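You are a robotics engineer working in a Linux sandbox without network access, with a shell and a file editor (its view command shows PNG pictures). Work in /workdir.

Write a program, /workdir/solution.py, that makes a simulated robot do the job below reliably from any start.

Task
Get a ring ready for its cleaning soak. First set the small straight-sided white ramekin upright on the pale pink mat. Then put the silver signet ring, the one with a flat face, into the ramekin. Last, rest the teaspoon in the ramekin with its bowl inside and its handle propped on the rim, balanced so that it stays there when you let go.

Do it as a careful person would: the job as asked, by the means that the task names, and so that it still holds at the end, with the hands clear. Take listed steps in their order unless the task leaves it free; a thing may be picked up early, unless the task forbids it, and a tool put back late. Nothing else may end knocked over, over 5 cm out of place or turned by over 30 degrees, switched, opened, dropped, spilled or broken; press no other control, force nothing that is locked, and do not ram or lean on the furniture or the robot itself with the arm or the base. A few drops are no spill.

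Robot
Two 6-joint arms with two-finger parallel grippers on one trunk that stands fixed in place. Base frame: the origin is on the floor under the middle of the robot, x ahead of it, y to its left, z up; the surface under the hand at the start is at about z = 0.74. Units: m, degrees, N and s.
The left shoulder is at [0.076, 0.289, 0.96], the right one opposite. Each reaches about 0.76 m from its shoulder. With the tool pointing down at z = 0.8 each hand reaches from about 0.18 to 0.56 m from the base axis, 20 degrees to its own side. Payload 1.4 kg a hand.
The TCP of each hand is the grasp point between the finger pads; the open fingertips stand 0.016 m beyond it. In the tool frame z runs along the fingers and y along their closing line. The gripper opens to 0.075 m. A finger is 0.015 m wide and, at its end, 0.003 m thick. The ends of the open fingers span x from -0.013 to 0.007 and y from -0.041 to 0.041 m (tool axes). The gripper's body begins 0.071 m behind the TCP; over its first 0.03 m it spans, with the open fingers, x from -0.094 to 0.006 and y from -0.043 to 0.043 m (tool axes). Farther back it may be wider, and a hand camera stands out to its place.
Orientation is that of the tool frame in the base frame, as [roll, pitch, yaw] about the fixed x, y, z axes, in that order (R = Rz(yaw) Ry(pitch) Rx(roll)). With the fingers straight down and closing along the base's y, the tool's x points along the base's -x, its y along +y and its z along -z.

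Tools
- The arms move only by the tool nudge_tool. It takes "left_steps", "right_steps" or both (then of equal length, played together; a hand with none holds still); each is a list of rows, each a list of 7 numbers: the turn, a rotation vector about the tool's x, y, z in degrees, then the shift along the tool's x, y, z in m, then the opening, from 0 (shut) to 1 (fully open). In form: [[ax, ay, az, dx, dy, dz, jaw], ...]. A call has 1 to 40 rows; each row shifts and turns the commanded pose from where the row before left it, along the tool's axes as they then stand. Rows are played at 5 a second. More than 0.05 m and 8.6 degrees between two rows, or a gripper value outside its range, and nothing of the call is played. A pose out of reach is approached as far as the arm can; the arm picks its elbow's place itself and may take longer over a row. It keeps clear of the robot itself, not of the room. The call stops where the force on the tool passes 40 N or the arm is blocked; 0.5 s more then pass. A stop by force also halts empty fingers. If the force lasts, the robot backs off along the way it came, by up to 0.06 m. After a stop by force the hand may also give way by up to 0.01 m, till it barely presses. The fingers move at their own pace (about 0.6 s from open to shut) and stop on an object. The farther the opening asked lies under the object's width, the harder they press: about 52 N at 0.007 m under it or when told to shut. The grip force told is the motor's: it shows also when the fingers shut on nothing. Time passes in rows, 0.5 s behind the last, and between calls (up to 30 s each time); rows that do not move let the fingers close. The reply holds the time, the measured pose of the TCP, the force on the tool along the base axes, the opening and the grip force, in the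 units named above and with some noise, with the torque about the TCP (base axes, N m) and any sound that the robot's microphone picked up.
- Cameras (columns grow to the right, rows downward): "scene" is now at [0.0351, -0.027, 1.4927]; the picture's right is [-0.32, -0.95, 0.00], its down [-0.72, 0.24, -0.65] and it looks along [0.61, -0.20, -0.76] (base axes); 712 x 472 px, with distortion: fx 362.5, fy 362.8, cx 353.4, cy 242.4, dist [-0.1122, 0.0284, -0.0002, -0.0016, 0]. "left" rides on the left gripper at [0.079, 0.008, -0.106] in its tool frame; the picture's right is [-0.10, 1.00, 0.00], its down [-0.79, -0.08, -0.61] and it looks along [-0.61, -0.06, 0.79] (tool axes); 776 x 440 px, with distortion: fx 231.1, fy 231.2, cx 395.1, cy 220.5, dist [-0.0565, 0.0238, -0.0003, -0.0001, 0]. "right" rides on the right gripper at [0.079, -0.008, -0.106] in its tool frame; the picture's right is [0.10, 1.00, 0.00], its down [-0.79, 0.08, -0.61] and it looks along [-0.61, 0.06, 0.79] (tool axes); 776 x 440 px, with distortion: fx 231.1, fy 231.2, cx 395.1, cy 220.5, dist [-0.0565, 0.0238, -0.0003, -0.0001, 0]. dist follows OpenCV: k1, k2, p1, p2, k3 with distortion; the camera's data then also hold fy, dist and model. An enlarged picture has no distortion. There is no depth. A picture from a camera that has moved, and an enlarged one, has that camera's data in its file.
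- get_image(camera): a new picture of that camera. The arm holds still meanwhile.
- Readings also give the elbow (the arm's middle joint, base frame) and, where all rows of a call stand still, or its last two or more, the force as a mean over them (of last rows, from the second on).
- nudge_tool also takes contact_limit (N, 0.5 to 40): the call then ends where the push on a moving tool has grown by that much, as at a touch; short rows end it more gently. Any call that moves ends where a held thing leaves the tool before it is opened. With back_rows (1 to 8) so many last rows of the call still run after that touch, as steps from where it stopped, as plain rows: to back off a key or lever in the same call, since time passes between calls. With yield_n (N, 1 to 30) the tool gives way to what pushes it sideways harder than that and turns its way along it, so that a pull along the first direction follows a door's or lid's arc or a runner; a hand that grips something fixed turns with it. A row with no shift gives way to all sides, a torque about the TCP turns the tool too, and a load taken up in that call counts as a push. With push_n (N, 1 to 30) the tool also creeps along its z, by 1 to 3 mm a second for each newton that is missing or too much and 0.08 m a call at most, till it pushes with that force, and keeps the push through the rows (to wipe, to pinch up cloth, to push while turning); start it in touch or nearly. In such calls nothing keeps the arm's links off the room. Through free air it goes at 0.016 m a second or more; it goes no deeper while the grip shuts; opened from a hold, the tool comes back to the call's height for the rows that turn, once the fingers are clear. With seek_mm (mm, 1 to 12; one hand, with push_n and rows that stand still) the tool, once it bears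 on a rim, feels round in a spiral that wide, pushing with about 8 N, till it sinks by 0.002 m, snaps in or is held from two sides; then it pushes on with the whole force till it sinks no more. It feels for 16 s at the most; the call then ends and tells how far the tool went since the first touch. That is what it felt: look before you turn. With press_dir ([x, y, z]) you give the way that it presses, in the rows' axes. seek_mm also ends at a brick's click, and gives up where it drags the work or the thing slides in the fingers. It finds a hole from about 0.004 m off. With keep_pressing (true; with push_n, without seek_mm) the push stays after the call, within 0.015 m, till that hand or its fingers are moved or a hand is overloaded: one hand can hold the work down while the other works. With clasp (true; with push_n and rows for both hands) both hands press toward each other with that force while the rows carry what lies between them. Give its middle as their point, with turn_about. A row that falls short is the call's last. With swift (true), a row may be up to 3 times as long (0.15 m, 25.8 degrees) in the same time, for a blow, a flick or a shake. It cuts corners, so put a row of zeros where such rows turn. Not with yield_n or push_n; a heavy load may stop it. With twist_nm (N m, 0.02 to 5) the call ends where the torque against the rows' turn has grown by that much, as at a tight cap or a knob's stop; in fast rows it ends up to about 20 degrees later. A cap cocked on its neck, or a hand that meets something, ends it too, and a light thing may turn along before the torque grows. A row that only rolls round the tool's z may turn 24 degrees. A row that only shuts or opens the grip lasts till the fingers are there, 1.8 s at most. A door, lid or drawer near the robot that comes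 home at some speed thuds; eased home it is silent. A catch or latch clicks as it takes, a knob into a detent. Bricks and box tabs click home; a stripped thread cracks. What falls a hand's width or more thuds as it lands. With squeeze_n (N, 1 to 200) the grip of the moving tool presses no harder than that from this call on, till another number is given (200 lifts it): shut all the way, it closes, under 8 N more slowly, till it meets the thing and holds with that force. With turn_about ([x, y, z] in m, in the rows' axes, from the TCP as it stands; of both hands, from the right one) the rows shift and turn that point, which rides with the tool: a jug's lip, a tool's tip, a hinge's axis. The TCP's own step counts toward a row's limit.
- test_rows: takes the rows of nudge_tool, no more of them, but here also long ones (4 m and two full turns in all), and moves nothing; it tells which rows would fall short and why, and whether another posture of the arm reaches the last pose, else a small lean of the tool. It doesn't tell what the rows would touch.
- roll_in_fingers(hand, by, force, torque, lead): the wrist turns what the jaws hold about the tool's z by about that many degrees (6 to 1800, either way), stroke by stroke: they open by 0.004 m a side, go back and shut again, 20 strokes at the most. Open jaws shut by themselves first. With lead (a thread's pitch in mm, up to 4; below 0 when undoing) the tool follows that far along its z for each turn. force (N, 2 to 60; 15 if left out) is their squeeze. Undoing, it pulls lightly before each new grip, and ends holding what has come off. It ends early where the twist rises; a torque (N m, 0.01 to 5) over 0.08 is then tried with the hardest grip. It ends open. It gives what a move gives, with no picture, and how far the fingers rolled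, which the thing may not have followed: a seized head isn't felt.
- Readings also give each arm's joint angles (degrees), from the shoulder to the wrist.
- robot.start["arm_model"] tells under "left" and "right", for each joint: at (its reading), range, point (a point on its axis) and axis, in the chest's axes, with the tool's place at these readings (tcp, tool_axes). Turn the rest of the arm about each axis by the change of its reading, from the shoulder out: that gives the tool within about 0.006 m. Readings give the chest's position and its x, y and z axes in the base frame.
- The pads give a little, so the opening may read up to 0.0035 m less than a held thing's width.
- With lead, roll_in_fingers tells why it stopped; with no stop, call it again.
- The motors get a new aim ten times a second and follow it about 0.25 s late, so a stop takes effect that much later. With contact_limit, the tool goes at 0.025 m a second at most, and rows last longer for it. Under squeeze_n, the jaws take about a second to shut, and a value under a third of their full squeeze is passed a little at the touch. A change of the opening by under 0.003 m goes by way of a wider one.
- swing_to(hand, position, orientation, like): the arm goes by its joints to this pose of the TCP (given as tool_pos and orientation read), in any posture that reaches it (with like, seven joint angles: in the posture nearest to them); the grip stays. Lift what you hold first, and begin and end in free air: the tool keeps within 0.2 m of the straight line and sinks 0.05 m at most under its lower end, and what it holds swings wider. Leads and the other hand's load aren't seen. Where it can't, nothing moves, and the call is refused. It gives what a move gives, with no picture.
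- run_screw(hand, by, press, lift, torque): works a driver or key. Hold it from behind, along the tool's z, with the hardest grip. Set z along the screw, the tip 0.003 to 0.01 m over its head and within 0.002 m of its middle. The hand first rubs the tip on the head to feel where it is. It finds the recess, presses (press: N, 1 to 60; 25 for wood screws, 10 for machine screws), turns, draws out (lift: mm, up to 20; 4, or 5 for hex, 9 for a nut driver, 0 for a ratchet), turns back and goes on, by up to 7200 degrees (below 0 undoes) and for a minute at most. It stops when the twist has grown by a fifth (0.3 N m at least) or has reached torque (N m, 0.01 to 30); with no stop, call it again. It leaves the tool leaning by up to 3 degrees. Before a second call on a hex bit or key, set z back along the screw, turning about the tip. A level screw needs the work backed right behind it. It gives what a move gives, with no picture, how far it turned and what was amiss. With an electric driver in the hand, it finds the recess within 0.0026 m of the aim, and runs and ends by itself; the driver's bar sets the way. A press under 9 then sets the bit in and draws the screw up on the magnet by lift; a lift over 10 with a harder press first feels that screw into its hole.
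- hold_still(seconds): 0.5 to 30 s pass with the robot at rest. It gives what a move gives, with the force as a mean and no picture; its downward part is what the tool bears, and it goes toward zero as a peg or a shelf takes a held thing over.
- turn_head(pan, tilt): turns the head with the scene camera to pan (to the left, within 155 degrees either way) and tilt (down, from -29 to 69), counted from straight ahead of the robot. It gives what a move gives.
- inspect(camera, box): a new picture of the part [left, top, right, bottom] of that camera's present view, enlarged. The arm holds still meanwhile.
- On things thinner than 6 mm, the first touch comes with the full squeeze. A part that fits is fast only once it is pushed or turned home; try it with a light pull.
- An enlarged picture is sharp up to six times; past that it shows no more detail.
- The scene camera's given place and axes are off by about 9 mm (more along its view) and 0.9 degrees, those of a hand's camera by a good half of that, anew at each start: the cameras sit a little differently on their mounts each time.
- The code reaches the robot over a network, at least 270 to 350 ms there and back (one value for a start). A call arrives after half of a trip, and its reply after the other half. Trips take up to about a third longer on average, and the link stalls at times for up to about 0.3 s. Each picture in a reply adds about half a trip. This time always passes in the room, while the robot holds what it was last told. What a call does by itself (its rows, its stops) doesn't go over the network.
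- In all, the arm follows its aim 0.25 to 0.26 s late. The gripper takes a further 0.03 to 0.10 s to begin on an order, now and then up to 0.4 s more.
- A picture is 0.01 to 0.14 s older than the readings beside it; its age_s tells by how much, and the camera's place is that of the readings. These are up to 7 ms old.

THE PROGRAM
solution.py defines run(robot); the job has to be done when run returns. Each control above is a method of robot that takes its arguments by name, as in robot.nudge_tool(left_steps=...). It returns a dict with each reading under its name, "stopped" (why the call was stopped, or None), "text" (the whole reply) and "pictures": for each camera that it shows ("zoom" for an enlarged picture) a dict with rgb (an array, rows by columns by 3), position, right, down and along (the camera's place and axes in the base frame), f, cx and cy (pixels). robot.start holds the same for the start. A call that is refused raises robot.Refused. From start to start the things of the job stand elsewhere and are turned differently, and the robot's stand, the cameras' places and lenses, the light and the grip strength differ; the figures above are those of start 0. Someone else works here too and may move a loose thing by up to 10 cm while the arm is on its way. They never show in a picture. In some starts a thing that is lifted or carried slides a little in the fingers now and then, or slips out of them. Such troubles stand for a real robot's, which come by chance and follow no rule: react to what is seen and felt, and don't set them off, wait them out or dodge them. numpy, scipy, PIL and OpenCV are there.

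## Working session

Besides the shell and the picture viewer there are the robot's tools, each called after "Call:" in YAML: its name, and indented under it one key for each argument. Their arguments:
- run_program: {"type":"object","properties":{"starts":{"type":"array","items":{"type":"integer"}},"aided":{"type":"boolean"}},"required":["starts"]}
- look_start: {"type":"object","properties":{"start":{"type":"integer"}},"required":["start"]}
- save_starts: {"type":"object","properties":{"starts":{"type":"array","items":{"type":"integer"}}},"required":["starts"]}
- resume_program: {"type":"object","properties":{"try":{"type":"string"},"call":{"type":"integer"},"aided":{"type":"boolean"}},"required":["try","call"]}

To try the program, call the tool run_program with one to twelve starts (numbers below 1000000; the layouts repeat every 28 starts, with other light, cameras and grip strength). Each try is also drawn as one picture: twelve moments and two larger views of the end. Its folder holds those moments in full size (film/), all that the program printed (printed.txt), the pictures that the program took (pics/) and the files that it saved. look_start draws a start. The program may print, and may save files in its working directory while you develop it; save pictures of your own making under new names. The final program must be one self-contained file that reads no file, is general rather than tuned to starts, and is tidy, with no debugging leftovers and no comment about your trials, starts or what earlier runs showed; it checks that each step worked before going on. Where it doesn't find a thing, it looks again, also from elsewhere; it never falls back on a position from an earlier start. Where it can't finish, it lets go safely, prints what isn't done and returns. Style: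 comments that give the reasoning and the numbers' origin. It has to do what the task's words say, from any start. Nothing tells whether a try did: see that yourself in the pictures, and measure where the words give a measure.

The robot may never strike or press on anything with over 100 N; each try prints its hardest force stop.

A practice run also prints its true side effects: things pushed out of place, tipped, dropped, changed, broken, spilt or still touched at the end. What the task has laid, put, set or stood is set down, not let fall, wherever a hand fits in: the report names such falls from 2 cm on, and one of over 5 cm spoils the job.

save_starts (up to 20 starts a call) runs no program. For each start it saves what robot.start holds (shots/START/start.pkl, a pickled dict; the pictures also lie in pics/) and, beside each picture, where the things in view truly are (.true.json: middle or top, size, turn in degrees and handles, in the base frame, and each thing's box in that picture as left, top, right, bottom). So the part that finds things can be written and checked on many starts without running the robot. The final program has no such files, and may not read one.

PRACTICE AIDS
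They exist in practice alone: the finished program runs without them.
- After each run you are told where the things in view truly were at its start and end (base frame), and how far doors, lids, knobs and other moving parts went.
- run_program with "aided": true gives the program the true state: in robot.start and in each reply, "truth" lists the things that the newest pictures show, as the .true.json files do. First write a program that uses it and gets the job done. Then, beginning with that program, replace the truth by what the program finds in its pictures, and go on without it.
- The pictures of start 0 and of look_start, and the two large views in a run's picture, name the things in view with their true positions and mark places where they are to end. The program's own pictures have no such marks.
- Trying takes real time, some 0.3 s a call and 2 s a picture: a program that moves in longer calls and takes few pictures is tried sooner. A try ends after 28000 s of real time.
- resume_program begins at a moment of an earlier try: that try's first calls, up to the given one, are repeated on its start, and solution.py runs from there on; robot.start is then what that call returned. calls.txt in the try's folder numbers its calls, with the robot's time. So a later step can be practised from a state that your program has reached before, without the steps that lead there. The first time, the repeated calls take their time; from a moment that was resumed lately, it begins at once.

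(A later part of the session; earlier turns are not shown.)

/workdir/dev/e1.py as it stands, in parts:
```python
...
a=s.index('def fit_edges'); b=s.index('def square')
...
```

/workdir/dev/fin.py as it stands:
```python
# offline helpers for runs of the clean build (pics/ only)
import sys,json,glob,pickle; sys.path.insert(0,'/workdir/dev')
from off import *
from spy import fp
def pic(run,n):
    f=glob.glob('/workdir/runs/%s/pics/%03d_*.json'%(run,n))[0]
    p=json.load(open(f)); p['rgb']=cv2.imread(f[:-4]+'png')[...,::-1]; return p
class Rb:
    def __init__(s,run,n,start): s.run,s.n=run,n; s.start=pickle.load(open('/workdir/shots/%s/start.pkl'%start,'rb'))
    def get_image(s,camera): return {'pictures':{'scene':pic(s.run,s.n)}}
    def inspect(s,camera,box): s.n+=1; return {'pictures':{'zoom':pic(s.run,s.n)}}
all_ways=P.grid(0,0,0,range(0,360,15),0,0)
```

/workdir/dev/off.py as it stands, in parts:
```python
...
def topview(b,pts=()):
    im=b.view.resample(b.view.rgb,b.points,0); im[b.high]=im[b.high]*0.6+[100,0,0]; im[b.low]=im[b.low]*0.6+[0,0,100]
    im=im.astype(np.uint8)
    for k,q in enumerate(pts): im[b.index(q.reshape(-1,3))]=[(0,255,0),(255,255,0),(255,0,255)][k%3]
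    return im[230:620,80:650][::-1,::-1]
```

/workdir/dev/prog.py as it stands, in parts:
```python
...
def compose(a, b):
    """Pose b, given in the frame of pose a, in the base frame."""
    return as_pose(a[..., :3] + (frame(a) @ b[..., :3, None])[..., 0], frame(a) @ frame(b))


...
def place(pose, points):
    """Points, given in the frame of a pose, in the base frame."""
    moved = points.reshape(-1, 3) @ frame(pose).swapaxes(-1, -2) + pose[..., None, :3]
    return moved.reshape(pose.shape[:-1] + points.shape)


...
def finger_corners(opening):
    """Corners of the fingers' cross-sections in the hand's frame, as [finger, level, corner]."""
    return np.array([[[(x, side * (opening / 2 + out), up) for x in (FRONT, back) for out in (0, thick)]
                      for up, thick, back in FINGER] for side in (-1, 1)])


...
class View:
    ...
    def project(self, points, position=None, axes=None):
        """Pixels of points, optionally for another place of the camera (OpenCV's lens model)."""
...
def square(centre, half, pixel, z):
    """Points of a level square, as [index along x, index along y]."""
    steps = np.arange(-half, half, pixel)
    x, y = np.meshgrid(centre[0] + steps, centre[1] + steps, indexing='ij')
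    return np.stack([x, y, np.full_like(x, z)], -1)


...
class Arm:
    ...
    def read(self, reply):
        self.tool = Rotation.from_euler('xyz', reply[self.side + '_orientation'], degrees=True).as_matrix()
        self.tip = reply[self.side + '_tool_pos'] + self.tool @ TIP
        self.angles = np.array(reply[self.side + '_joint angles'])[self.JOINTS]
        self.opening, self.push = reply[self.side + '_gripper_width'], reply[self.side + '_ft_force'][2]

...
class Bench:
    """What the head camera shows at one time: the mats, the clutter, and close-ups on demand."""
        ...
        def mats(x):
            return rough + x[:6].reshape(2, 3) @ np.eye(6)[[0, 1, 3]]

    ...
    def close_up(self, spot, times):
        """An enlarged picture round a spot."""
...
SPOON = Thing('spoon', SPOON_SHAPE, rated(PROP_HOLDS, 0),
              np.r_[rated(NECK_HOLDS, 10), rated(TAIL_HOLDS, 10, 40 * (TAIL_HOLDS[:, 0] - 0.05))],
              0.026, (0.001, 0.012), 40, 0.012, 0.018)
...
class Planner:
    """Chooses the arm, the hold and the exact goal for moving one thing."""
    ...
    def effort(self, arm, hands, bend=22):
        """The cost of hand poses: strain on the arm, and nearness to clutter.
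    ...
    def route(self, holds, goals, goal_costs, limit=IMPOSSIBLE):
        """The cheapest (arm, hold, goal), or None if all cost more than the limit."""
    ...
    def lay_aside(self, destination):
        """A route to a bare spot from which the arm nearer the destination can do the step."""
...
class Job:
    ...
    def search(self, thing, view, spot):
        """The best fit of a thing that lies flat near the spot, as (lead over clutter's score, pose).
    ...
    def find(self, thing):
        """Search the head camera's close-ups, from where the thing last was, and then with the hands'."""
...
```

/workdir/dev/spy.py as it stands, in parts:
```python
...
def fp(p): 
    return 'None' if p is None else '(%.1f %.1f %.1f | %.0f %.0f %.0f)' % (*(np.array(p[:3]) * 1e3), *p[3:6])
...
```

View /workdir/v/a.jpg

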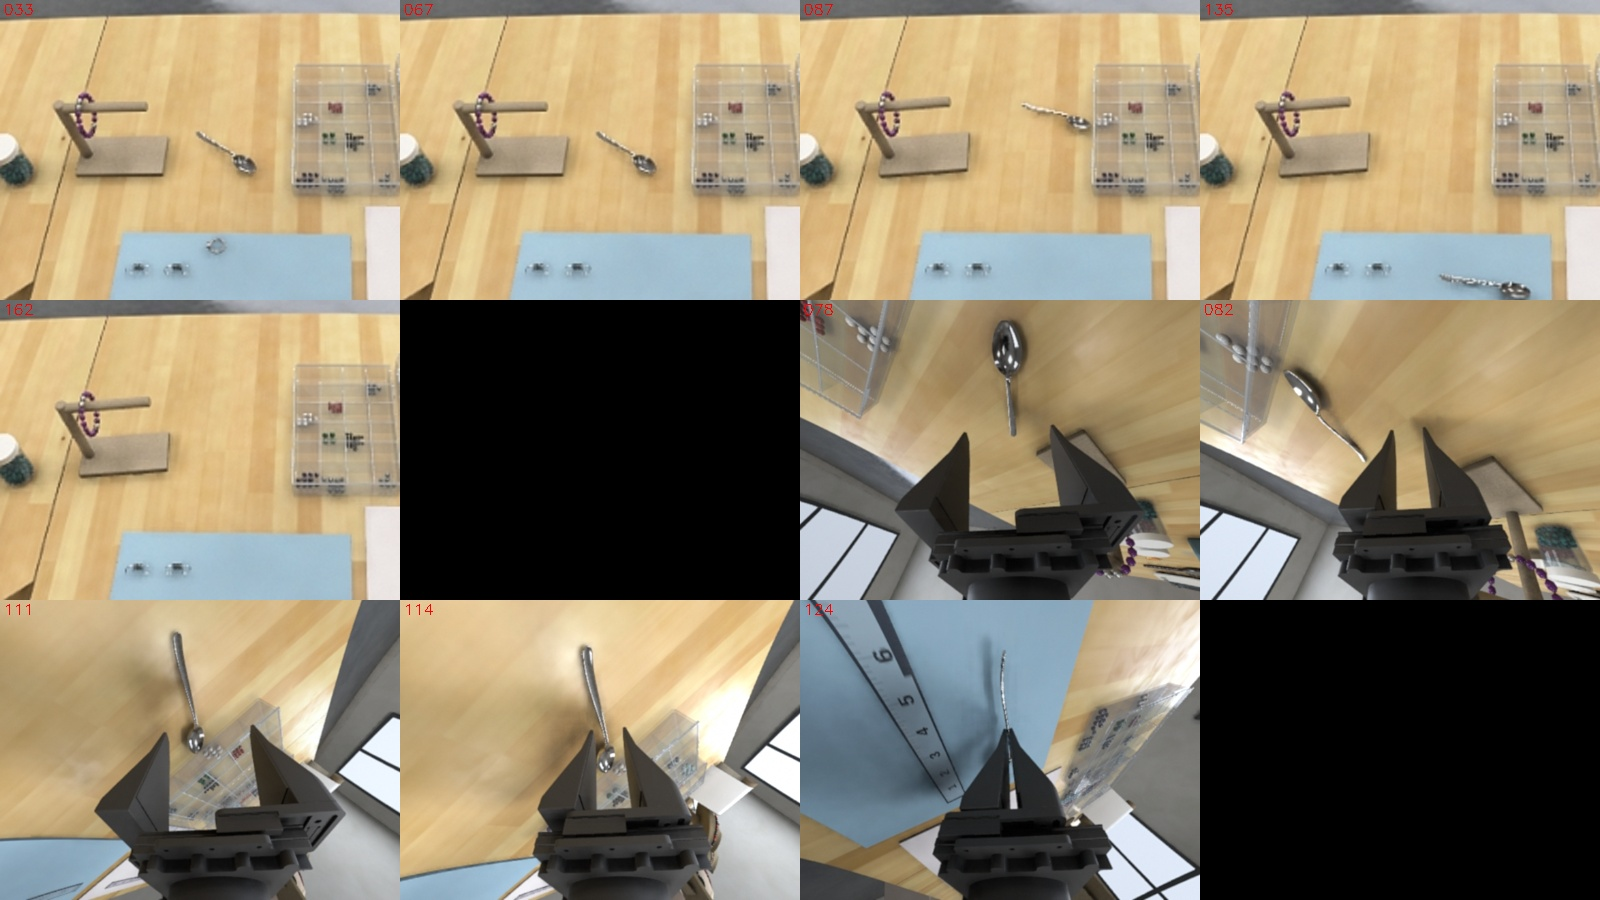

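```bash
cd /workdir; cat > dev/t103.py <<'E'
from fin import *
run='027_start103'; rb=Rb(run,67,103%28); job=P.Job(rb); job.bench=b=P.Bench(rb)
job.last_seen['ramekin']=np.r_[0.33,-0.22,P.MAT,0,0,0]
ram=job.find(P.RAMEKIN); b.close_up(ram,4); sp=job.find(P.SPOON); print(fp(ram),fp(sp),fp(b.mats[0]))
pl=P.Planner(job,P.SPOON,sp,ram); goals=P.compose(ram+all_ways,P.PROPPED)
r=pl.route(P.SPOON.holds,goals,0,P.RISKY); k='D' if r else 'A'; r=r or pl.lay_aside(goals[0]); print(k,r[0].side,fp(r[1]),fp(r[2]))
hand=P.compose(sp,r[1]); print(fp(hand),pl.effort(r[0],hand[None]))
c=np.r_[P.finger_corners(0.026)[:,2:].reshape(-1,3),P.CAMERA_BOX]; pts=P.place(hand,c); print(pts[[12,13,14,15,28,29,30,31]].round(3))
# the bar's ends, by rays from this head picture, for a height of 0.875
v=b.view
for px in [(160+62*0.6,100+105*0.6),(160+147*0.6,100+107*0.6)]:
    g=P.square([0.55,0.3],0.25,0.002,0.875).reshape(-1,3); print('bar',g[np.linalg.norm(v.project(g)-px,axis=1).argmin()].round(3))
for px in [(160+87*0.6,100+155*0.6),(160+164*0.6,100+175*0.6)]:
    g=P.square([0.55,0.3],0.25,0.002,0.748).reshape(-1,3); print('base',g[np.linalg.norm(v.project(g)-px,axis=1).argmin()].round(3))
cv2.imwrite('/workdir/v/a.jpg',cv2.resize(topview(b,[pts,P.place(hand,P.finger_corners(0.075)[:,2:].reshape(-1,3))])[0:230,50:330,::-1],None,fx=2.5,fy=2.5,interpolation=cv2.INTER_NEAREST))
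E
cd dev; python3 t103.py
```

```text
Traceback (most recent call last):
  File "/workdir/dev/t103.py", line 4, in <module>
    ram=job.find(P.RAMEKIN); b.close_up(ram,4); sp=job.find(P.SPOON); print(fp(ram),fp(sp),fp(b.mats[0]))
                                                   ~~~~~~~~^^^^^^^^^
  File "/workdir/dev/prog.py", line 961, in find
    best = max(best, self.search(thing, self.bench.close_up(spot, 3), spot), key=itemgetter(0))
                                        ~~~~~~~~~~~~~~~~~~~^^^^^^^^^
  File "/workdir/dev/prog.py", line 689, in close_up
    view = View(self.robot.inspect(camera='scene', box=box)['pictures']['zoom'])
                ~~~~~~~~~~~~~~~~~~^^^^^^^^^^^^^^^^^^^^^^^^^
  File "/workdir/dev/fin.py", line 11, in inspect
    def inspect(s,camera,box): s.n+=1; return {'pictures':{'zoom':pic(s.run,s.n)}}
                                                                  ~~~^^^^^^^^^^^
  File "/workdir/dev/fin.py", line 6, in pic
    f=glob.glob('/workdir/runs/%s/pics/%03d_*.json'%(run,n))[0]
      ~~~~~~~~~~~~~~~~~~~~~~~~~~~~~~~~~~~~~~~~~~~~~~~~~~~~~~^^^
IndexError: list index out of range
```

View /workdir/v/a.jpg

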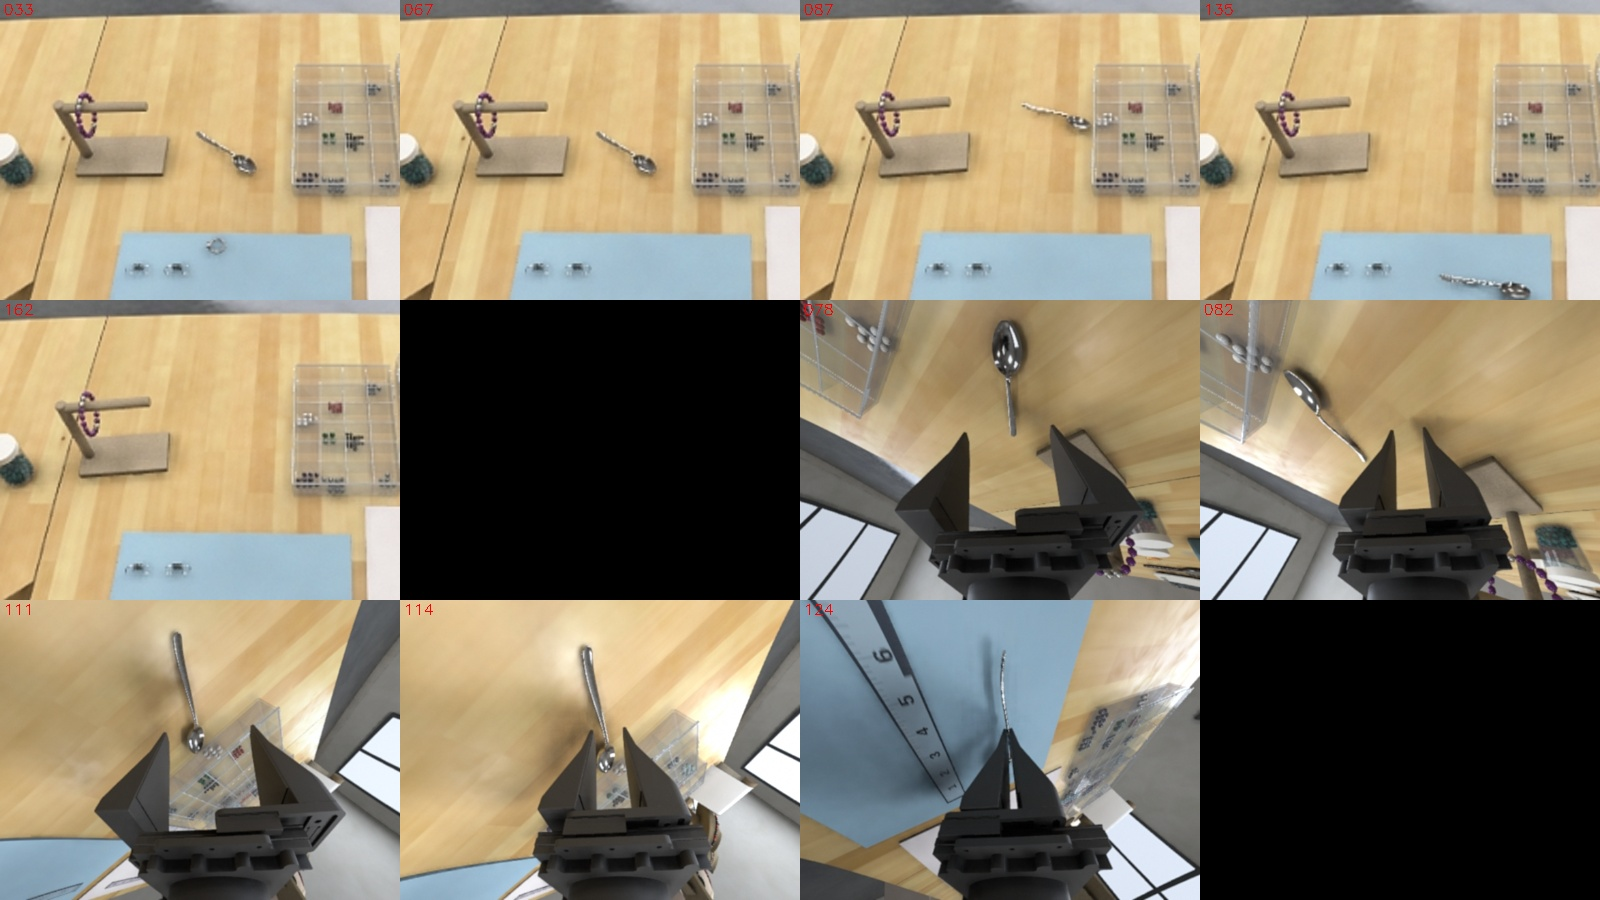

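```bash
cd /workdir; python3 - <<'E'
s=open('dev/t103.py').read()
s=s.replace("b.close_up(ram,4); sp=job.find(P.SPOON);","rb.n=69; job.last_seen['spoon']=np.r_[0.57,0.13,P.MAT,0,0,0]; sp=max([job.search(P.SPOON,b.close_up(np.r_[0.57+k/100,0.13,P.MAT],3),np.r_[0.57,0.13,P.MAT]) for k in range(4)],key=lambda x:x[0])[1];")
open('dev/t103.py','w').write(s)
E
ls runs/027_start103/pics | grep "^0[67].*png" | tr '\n' ' '; cd dev; python3 t103.py 2>&1 | tail -18
```

```text
067_scene.png 068_zoom.png 069_zoom.png 070_zoom.png 071_zoom.png 072_zoom.png 074_zoom.png 078_left.png Traceback (most recent call last):
  File "/workdir/dev/t103.py", line 4, in <module>
    ram=job.find(P.RAMEKIN); rb.n=69; job.last_seen['spoon']=np.r_[0.57,0.13,P.MAT,0,0,0]; sp=max([job.search(P.SPOON,b.close_up(np.r_[0.57+k/100,0.13,P.MAT],3),np.r_[0.57,0.13,P.MAT]) for k in range(4)],key=lambda x:x[0])[1]; print(fp(ram),fp(sp),fp(b.mats[0]))
                                                                                                                      ~~~~~~~~~~^^^^^^^^^^^^^^^^^^^^^^^^^^^^^^^^
  File "/workdir/dev/prog.py", line 689, in close_up
    view = View(self.robot.inspect(camera='scene', box=box)['pictures']['zoom'])
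                ~~~~~~~~~~~~~~~~~~^^^^^^^^^^^^^^^^^^^^^^^^^
  File "/workdir/dev/fin.py", line 11, in inspect
    def inspect(s,camera,box): s.n+=1; return {'pictures':{'zoom':pic(s.run,s.n)}}
                                                                  ~~~^^^^^^^^^^^
  File "/workdir/dev/fin.py", line 6, in pic
    f=glob.glob('/workdir/runs/%s/pics/%03d_*.json'%(run,n))[0]
      ~~~~~~~~~~~~~~~~~~~~~~~~~~~~~~~~~~~~~~~~~~~~~~~~~~~~~~^^^
IndexError: list index out of range
```

```bash
cd /workdir && wc -l src/*.py && awk 'length > 120' src/*.py | wc -l && diff -r src src_033 && echo same; ls runs | tail -8; cat build.sh
```

```text
  165 src/a_head.py
  223 src/b_eyes.py
  222 src/c_arm.py
   88 src/d_bench.py
  510 src/e_job.py
 1208 total
0
same
032_start202
032_start230
033_start118
033_start146
033_start202
033_start230
033_start258
033_start286
cd /workdir/src; cat a_head.py b_eyes.py c_arm.py d_bench.py e_job.py > /workdir/dev/prog.py
if [ "$1" = final ]; then cp /workdir/dev/prog.py /workdir/solution.py; else cat /workdir/dev/prog.py /workdir/dev/tail.py > /workdir/solution.py; fi
```

```bash
cd /workdir && cat src/a_head.py src/b_eyes.py
```

```text
"""Ramekin onto the pink mat, signet ring into it, teaspoon propped on its rim.

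The program goes round one loop: park the arms, survey the bench with the head camera,
and do the first step that the survey shows to be undone. A slip or a thing that has been
moved merely ends the present round, and the last round is the check of the finished job.

The arms' readings are some millimetres and degrees off, so the two mats serve as
landmarks: each hand picture is fitted to their edges, which tells where that hand truly is.

Units are m and degrees. A pose is [x, y, z, heading, tilt, lean] in the base frame.
A hand's pose is that of the point between its fingertips. With all angles at zero the
fingers point down, close along y and have their camera on the -x side; tilt swings the
fingertips away from the camera's side, and lean lowers one finger against the other.
"""
from collections import namedtuple
from itertools import product
from operator import itemgetter

import cv2
import numpy as np
from scipy.ndimage import binary_fill_holes, distance_transform_edt, map_coordinates, maximum_filter
from scipy.optimize import least_squares
from scipy.spatial.transform import Rotation


class Setback(Exception):
    """A step did not go as planned, and the bench has to be looked at afresh."""


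# ---------------------------------------------------------------- geometry

def turn(vector):
    """Rotation matrix of a rotation vector."""
    return Rotation.from_rotvec(vector, degrees=True).as_matrix()


def turn_vector(matrix):
    return Rotation.from_matrix(matrix).as_rotvec(degrees=True)


def wrap(angle):
    return (angle + 180) % 360 - 180


def bearing(offset):
    return np.degrees(np.arctan2(offset[..., 1], offset[..., 0]))


def apart(a, b):
    """Distance as seen from above."""
    return np.linalg.norm(np.asarray(a)[..., :2] - np.asarray(b)[..., :2], axis=-1)


def grid(*values):
    """All combinations of the values given for each coordinate, one to a row."""
    return np.array(list(product(*map(np.atleast_1d, values))), float)


def frame(pose):
    """Rotation matrices of poses. Like the next four, it takes arrays of poses too."""
    angles = np.reshape(pose, (-1, 6))[:, [3, 5, 4]] * [1, 1, -1]
    matrices = Rotation.from_euler('ZXY', angles, degrees=True).as_matrix()
    return matrices.reshape(*np.shape(pose)[:-1], 3, 3)


def as_pose(position, matrix):
    angles = Rotation.from_matrix(matrix.reshape(-1, 3, 3)).as_euler('ZXY', degrees=True)
    return np.concatenate([position, (angles[:, [0, 2, 1]] * [1, -1, 1]).reshape(position.shape)], -1)


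def compose(a, b):
    """Pose b, given in the frame of pose a, in the base frame."""
    return as_pose(a[..., :3] + (frame(a) @ b[..., :3, None])[..., 0], frame(a) @ frame(b))


def invert(pose):
    back = frame(pose).swapaxes(-1, -2)
    return as_pose(-(back @ pose[..., :3, None])[..., 0], back)


def place(pose, points):
    """Points, given in the frame of a pose, in the base frame."""
    moved = points.reshape(-1, 3) @ frame(pose).swapaxes(-1, -2) + pose[..., None, :3]
    return moved.reshape(pose.shape[:-1] + points.shape)


def raised(pose, height):
    return pose + np.array([0, 0, height, 0, 0, 0])


def edges(corners, step):
    """Points along a line of corners, each paired with one just ahead to give its direction.

    Outlines run counter-clockwise as the camera sees them.
    """
    corners, pairs = np.asarray(corners, float), []
    for a, b in zip(corners, corners[1:]):
        length = np.linalg.norm(b - a)
        count = max(1, round(length / step))
        at = a + np.outer((np.arange(count) + 0.5) / count, b - a)
        pairs.append(np.stack([at, at + 1e-4 * (b - a) / length], 1))
    return np.concatenate(pairs)


def circle(radius, z, count):
    angle = np.linspace(0, 2 * np.pi, count + 1)
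    return edges(np.c_[radius * np.cos(angle), radius * np.sin(angle), np.full(count + 1, z)], 1)


# ---------------------------------------------------------------- measures
# Sizes of the things and of the fingers were measured in calibrated close-up pictures.

TABLE, MAT = 0.740, 0.744                       # heights of the bench top and of the mats' tops
MAT_SIZES = np.array([[0.360, 0.245], [0.325, 0.275]])                      # blue, pink
MAT_OUTLINES = [edges([(x, y, 0), (-x, y, 0), (-x, -y, 0), (x, -y, 0), (x, y, 0)], 0.006) for x, y in MAT_SIZES / 2]
RIM, FLOOR = 0.035, 0.008                       # the ramekin's rim and floor above its foot
RIM_INSIDE, RIM_OUTSIDE, FLOOR_RADIUS = 0.032, 0.037, 0.030

# A finger, by height above its end: its thickness, and how far its slanting back edge
# reaches in x. Its straight front edge stands at x = FRONT.
FINGER = np.array([[0.000, 0.0025, 0.005], [0.015, 0.005, 0.014], [0.027, 0.0072, 0.023],
                   [0.040, 0.0126, 0.036], [0.055, 0.019, 0.057], [0.087, 0.030, 0.095]])
FRONT = -0.006
FULL_OPENING = 0.075
CAMERA_BOX = grid([-0.105, -0.055], [-0.03, 0.03], [0.10, 0.15])
TIP = np.array([0.001, 0.0, 0.016])             # between the fingertips, in the tool frame
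DOWN = np.diag([-1.0, 1.0, -1.0])               # the tool frame at zero angles


def finger_corners(opening):
    """Corners of the fingers' cross-sections in the hand's frame, as [finger, level, corner]."""
    return np.array([[[(x, side * (opening / 2 + out), up) for x in (FRONT, back) for out in (0, thick)]
                      for up, thick, back in FINGER] for side in (-1, 1)])


# The teaspoon as it lies, from the bowl's tip to the handle's end: x from the middle of
# the bowl, half the width, and the height of the edge.
SPOON_PROFILE = np.array([
    [-0.023, 0.002, 0.0075], [-0.019, 0.0072, 0.008], [-0.010, 0.012, 0.009], [0.001, 0.014, 0.010],
    [0.011, 0.0127, 0.011], [0.018, 0.009, 0.0115], [0.023, 0.003, 0.012], [0.034, 0.002, 0.012],
    [0.046, 0.0024, 0.0105], [0.066, 0.003, 0.006], [0.086, 0.004, 0.003], [0.108, 0.0043, 0.002],
    [0.114, 0.003, 0.003], [0.116, 0.000, 0.003]])


def spoon_edges(profile):
    return np.concatenate([edges(profile * [1, -1, 1], 0.003), edges(profile[::-1], 0.003)])


# parts: pieces of the outline that must all be seen, each with the way that brightness
#     steps outward across it (0 where it may go either way, as on mirror-like metal)
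# level: height of the first part; round: whether every heading looks the same
# least: the score that will do where the thing is expected; it mostly gets 0.5 to 0.85
# clutter: the best score that anything else on the bench gets in a search for it
Shape = namedtuple('Shape', 'parts level round least clutter')
RAMEKIN_SHAPE = Shape([(circle(RIM_INSIDE, 0.034, 60), 1), (circle(RIM_OUTSIDE, 0.034, 60), 0)],
                      0.034, True, 0.33, 0.36)
RING_SHAPE = Shape([(circle(0.0122, 0.003, 40), 0), (circle(0.009, 0.003, 32), 0)],
                   0.003, True, 0.40, 0.46)
SPOON_SHAPE = Shape([(spoon_edges(SPOON_PROFILE[:7]), 0), (spoon_edges(SPOON_PROFILE[6:]), 0)],
                    0.010, False, 0.42, 0.46)
HELD_SPOON_SHAPE = SPOON_SHAPE._replace(parts=[(spoon_edges(SPOON_PROFILE[:9]), 0)])     # bowl and neck


def outline_of(shape, pose):
    return place(pose, np.concatenate([part[::2] for part, _ in shape.parts]))


# ---------------------------------------------------------------- pictures

def sample(image, pixels):
    return map_coordinates(image, [pixels[..., 1], pixels[..., 0]], order=1, cval=np.nan)


class View:
    """A picture with its camera. Fits correct position and axes; clear is 0 behind the fingers."""

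    def __init__(self, picture):
        self.rgb = np.asarray(picture['rgb'], np.float32)
        self.clear = np.ones(self.rgb.shape[:2], np.float32)
        self.position = np.array(picture['position'], float)
        axes = np.column_stack([picture['right'], picture['down'], picture['along']])
        self.axes = Rotation.from_matrix(axes).as_matrix()
        self.focal = np.array([picture['f'], picture.get('fy', picture['f'])])
        self.middle = np.array([picture['cx'], picture['cy']])
        self.distortion = picture.get('dist', np.zeros(5))

    def project(self, points, position=None, axes=None):
        """Pixels of points, optionally for another place of the camera (OpenCV's lens model)."""
        if position is None:
            position, axes = self.position, self.axes
        ray = (points - position) @ axes
        x, y = np.moveaxis(ray[..., :2] / np.maximum(ray[..., 2:], 0.01), -1, 0)
        k1, k2, p1, p2, k3 = self.distortion
        r = x * x + y * y
        radial = 1 + r * (k1 + r * (k2 + r * k3))
        bent = [x * radial + 2 * p1 * x * y + p2 * (r + 2 * x * x),
                y * radial + 2 * p2 * x * y + p1 * (r + 2 * y * y)]
        return np.stack(bent, -1) * self.focal + self.middle

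    def warmth(self):
        """log(red / blue), which shadows leave alone; nan on dark things, which are no surface.

        The blue mat reads about -0.2, the pink one 0.07 and wood 0.5, give or take 0.15 of cast.
        """
        rgb = cv2.GaussianBlur(self.rgb, (0, 0), 0.7) + 8
        return np.where(rgb.max(2) > 95, np.log(rgb[..., 0] / rgb[..., 2]), np.nan)

    def resample(self, image, points, outside):
        pixels = np.clip(self.project(points), -9, 9999).astype(np.float32)
        return cv2.remap(image, pixels, None, cv2.INTER_LINEAR, borderValue=outside)


def fit_edges(image, outline, doubt, spans, accept):
    """The parameters that lay outline(parameters) on edges where the image rises outward.

    Each round looks for the edges within a shorter span (pixels) across the outline.
    doubt is the parameters' covariance; what the picture leaves open stays at zero.
    accept(inside, outside) sorts out edges of other things.
    Returns the parameters, what is left of the doubt, and which points fit.
    """
    root, found = np.linalg.cholesky(doubt), np.zeros(len(doubt))
    for span in spans:
        at, ahead = outline(root @ found).swapaxes(0, 1)
        normal = (ahead - at)[:, ::-1] * [-1, 1]
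        normal /= np.linalg.norm(normal, axis=1, keepdims=True) + 1e-12
        offsets = np.arange(-span - 3, span + 3.1, 0.25)
        values = sample(image, at[:, None] + offsets[:, None] * normal[:, None])
        rise = np.where(accept(values[:, :-24], values[:, 24:]), values[:, 15:-9] - values[:, 9:-15], 0)
        rise = np.nan_to_num(rise)
        seen = rise.max(1) > 0.05
        edge = at + offsets[12:-12][rise.argmax(1), None] * normal
        scale = max(span / 4, 0.8)

        def misfit(x):
            return ((outline(root @ x)[:, 0] - edge) * normal).sum(1)

        # Cauchy's loss tames stray points. The points of one edge err together, by about
        # a pixel, so it takes some twenty of them to count as one measurement.
        def residuals(x):
            off = misfit(x)[seen] / scale
            return np.r_[scale * np.sign(off) * np.sqrt(np.log1p(off ** 2) / 20), x]

        result = least_squares(residuals, found, diff_step=1e-4)
        found = result.x
    left = root @ np.linalg.inv(result.jac.T @ result.jac) @ root.T
    return root @ found, left, seen & (np.abs(misfit(found)) < 1.5)


def fit_mats(view, scene, doubt, spans):
    """Fit scene(parameters) = (camera position, camera axes, outline of the mats) to the picture."""
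    def outline(x):
        position, axes, points = scene(x)
        # Where a mat's side faces the camera, its colour ends at the foot of that side.
        facing = np.cross(position - points[:, 0], points[:, 1] - points[:, 0])[:, 2] > 0
        return view.project(points - facing[:, None, None] * [0, 0, MAT - TABLE], position, axes)

    return fit_edges(view.warmth(), outline, doubt, spans,
                     lambda mat, wood: (wood > 0.2) & (mat < 0.28) & (wood - mat > 0.17))


def square(centre, half, pixel, z):
    """Points of a level square, as [index along x, index along y]."""
    steps = np.arange(-half, half, pixel)
    x, y = np.meshgrid(centre[0] + steps, centre[1] + steps, indexing='ij')
    return np.stack([x, y, np.full_like(x, z)], -1)


def guess_mats(view):
    """Rough poses of the mats: rectangles of their sizes that are cooler than the wood around."""
    pixel = 0.004
    points = square([0.3, 0.0], 0.7, pixel, MAT)
    warm = np.clip(np.nan_to_num(view.resample(view.warmth(), points, np.nan) - 0.28), -0.5, 0.2)
    window, mats = square([0, 0], 60.5 * pixel, pixel, 0) + [pixel / 2, pixel / 2, 0], []
    for size in MAT_SIZES:
        best = (-np.inf, None)
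        for heading in range(0, 180, 3):
            beyond = beyond_mat(np.array([0, 0, 0, heading, 0, 0.0]), size, window)
            band = np.sign(beyond) * (np.abs(beyond) < 0.016)
            score = cv2.filter2D(warm, -1, band / np.abs(band).sum(), borderType=cv2.BORDER_CONSTANT)
            if score.max() > best[0]:
                best = (score.max(), np.r_[points.reshape(-1, 3)[score.argmax()], heading, 0, 0])
        mats.append(best[1])
        # The blue mat stands out most and is found first; blanked, it leaves the pink one.
        warm[beyond_mat(best[1], size, points) < 0.004] = 0
    return np.array(mats)


def beyond_mat(mat, size, points):
    """How far points lie outside a mat; negative on it."""
    return (np.abs(((points - mat[:3]) @ frame(mat))[..., :2]) - size / 2).max(-1)


class Chart:
    """Part of a picture redrawn from above, for matching outlines by their direction.

    Directions, unlike shades, are the same under any light and on mirror-like metal.
    Places and directions in the chart are complex numbers x + iy.
    """
    PIXEL = 0.0008

    def __init__(self, view, centre, half, z):
        self.eye, self.z = view.position, z
        self.points = square(centre, half, self.PIXEL, z)
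        self.seen = cv2.erode(view.resample(view.clear, self.points, 0), np.ones((5, 5))) > 0.99
        self.seen[[0, -1]] = self.seen[:, [0, -1]] = False
        rgb = view.resample(view.rgb, self.points, 0)
        light = cv2.GaussianBlur(np.log(rgb + 20), (0, 0), 0.7)
        slope = np.gradient(light, axis=0) + 1j * np.gradient(light, axis=1)
        # Slopes well under 4 % a pixel are grain and soft shadow, and hardly count.
        power = (np.abs(slope) ** 2).sum(2) + 3 * 0.04 ** 2
        self.rising = self.seen * slope.sum(2) / np.sqrt(3 * power)
        self.crossing = self.seen * (slope ** 2).sum(2) / power
        # Bench and mats are pale and plain; the robot, the drawers and the bead boxes are not.
        self.bare = self.seen * (rgb.max(2) > 110) * (1 - np.abs(self.crossing))

    def flatten(self, points, z):
        """Where the rays to these points cross the level z."""
        ray = points - self.eye
        at = self.eye + ray * (z - self.eye[2]) / ray[..., 2:]
        return at[..., 0] + 1j * at[..., 1]

    def trace(self, outline, outward=0):
        """Pixel indices of an outline, or of a line that far outside it, and its outward normals."""
        at = self.flatten(outline, self.z)
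        normal = 1j * (at[..., 0] - at[..., 1]) / np.abs(at[..., 0] - at[..., 1])
        pixel = (at[..., 0] + outward * normal - complex(*self.points[0, 0, :2])) / self.PIXEL
        index = [np.clip(np.rint(part), 0, len(self.seen) - 1).astype(int) for part in (pixel.real, pixel.imag)]
        return tuple(index), normal

    def score(self, shape, poses, ramekin=None):
        """How well the shape fits at each pose: 0 for nothing, 1 for a perfect outline.

        Given a ramekin, the shape is taken to be in it, partly hidden by its wall.
        """
        total = 1
        for outline, sign in shape.parts:
            outline = place(poses, outline)
            index, normal = self.trace(outline)
            seen = self.seen[index]
            if ramekin is not None:
                rim = ramekin[2] + RIM
                through = np.abs(self.flatten(outline[..., 0, :], rim) - complex(*ramekin[:2]))
                seen = seen & ((through < RIM_INSIDE - 0.002) | (outline[..., 0, 2] > rim - 0.002))
            agree = sign * self.rising[index] / normal if sign else self.crossing[index] / normal ** 2
            mean = (agree.real * seen).sum(-1) / np.maximum(seen.sum(-1), 0.5 * seen.shape[-1])
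            total = total * np.maximum(mean, 0)
        return total ** (1 / len(shape.parts))

    def best(self, shape, poses, ramekin=None):
        """The best of the poses, and its score."""
        scores = self.score(shape, poses, ramekin)
        return poses[scores.argmax()], scores.max()

    def refine(self, shape, poses, ramekin=None):
        """The best pose at or near the given ones, and its score."""
        nearby = grid(range(-2, 3), range(-2, 3), 0, 0 if shape.round else range(-2, 3), 0, 0)
        for step in (1, 0.5, 0.25):
            poses = self.best(shape, poses, ramekin)[0] + step * nearby * [0.001, 0.001, 0, 1, 0, 0]
        return self.best(shape, poses, ramekin)

    def near(self, shape, pose, reach, ramekin=None):
        """The best fit within reach of a pose, and within 12 degrees of its heading."""
        steps = np.arange(-reach, reach + 1e-4, 0.0015)
        return self.refine(shape, pose + grid(steps, steps, 0, 0 if shape.round else range(-12, 13, 3), 0, 0),
                           ramekin)

    def anywhere(self, shape, allowed):
        """Fits of a thing that lies flat, each with its score, less up to 0.2 for clutter all round it.

        The thing's first part alone points out where to try.
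        """
        outline, sign = shape.parts[0]
        middle, hits = len(self.seen) // 2, 0
        for heading in [0] if shape.round else range(0, 180, 20):
            pose = raised(np.r_[self.points[middle, middle], heading, 0, 0], -shape.level)
            (i, j), normal = self.trace(place(pose, outline))
            kernel = np.zeros((101, 101), complex)
            np.add.at(kernel, (i - middle + 50, j - middle + 50), sign * normal if sign else normal ** 2)
            field = self.rising if sign else self.crossing
            hits = np.maximum(hits, sum(cv2.filter2D(part(field).astype(np.float32), -1, part(kernel))
                                        for part in (np.real, np.imag)))
        peaks = (hits == maximum_filter(hits, 15)) & (hits > 0)
        spots = self.points[peaks][np.argsort(-hits[peaks])] - [0, 0, shape.level]
        steps = [-0.002, 0, 0.002]
        tries = grid(steps, steps, 0, 0 if shape.round else range(0, 360, 3), 0, 0)
        fits = [self.refine(shape, np.r_[spot, 0, 0, 0] + tries) for spot in spots[allowed(spots)][:20]]
        return [(pose, score - 0.2 * (1 - self.bare[self.trace(outline_of(shape, pose), 0.012)[0]].mean()))
                for pose, score in fits]
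```

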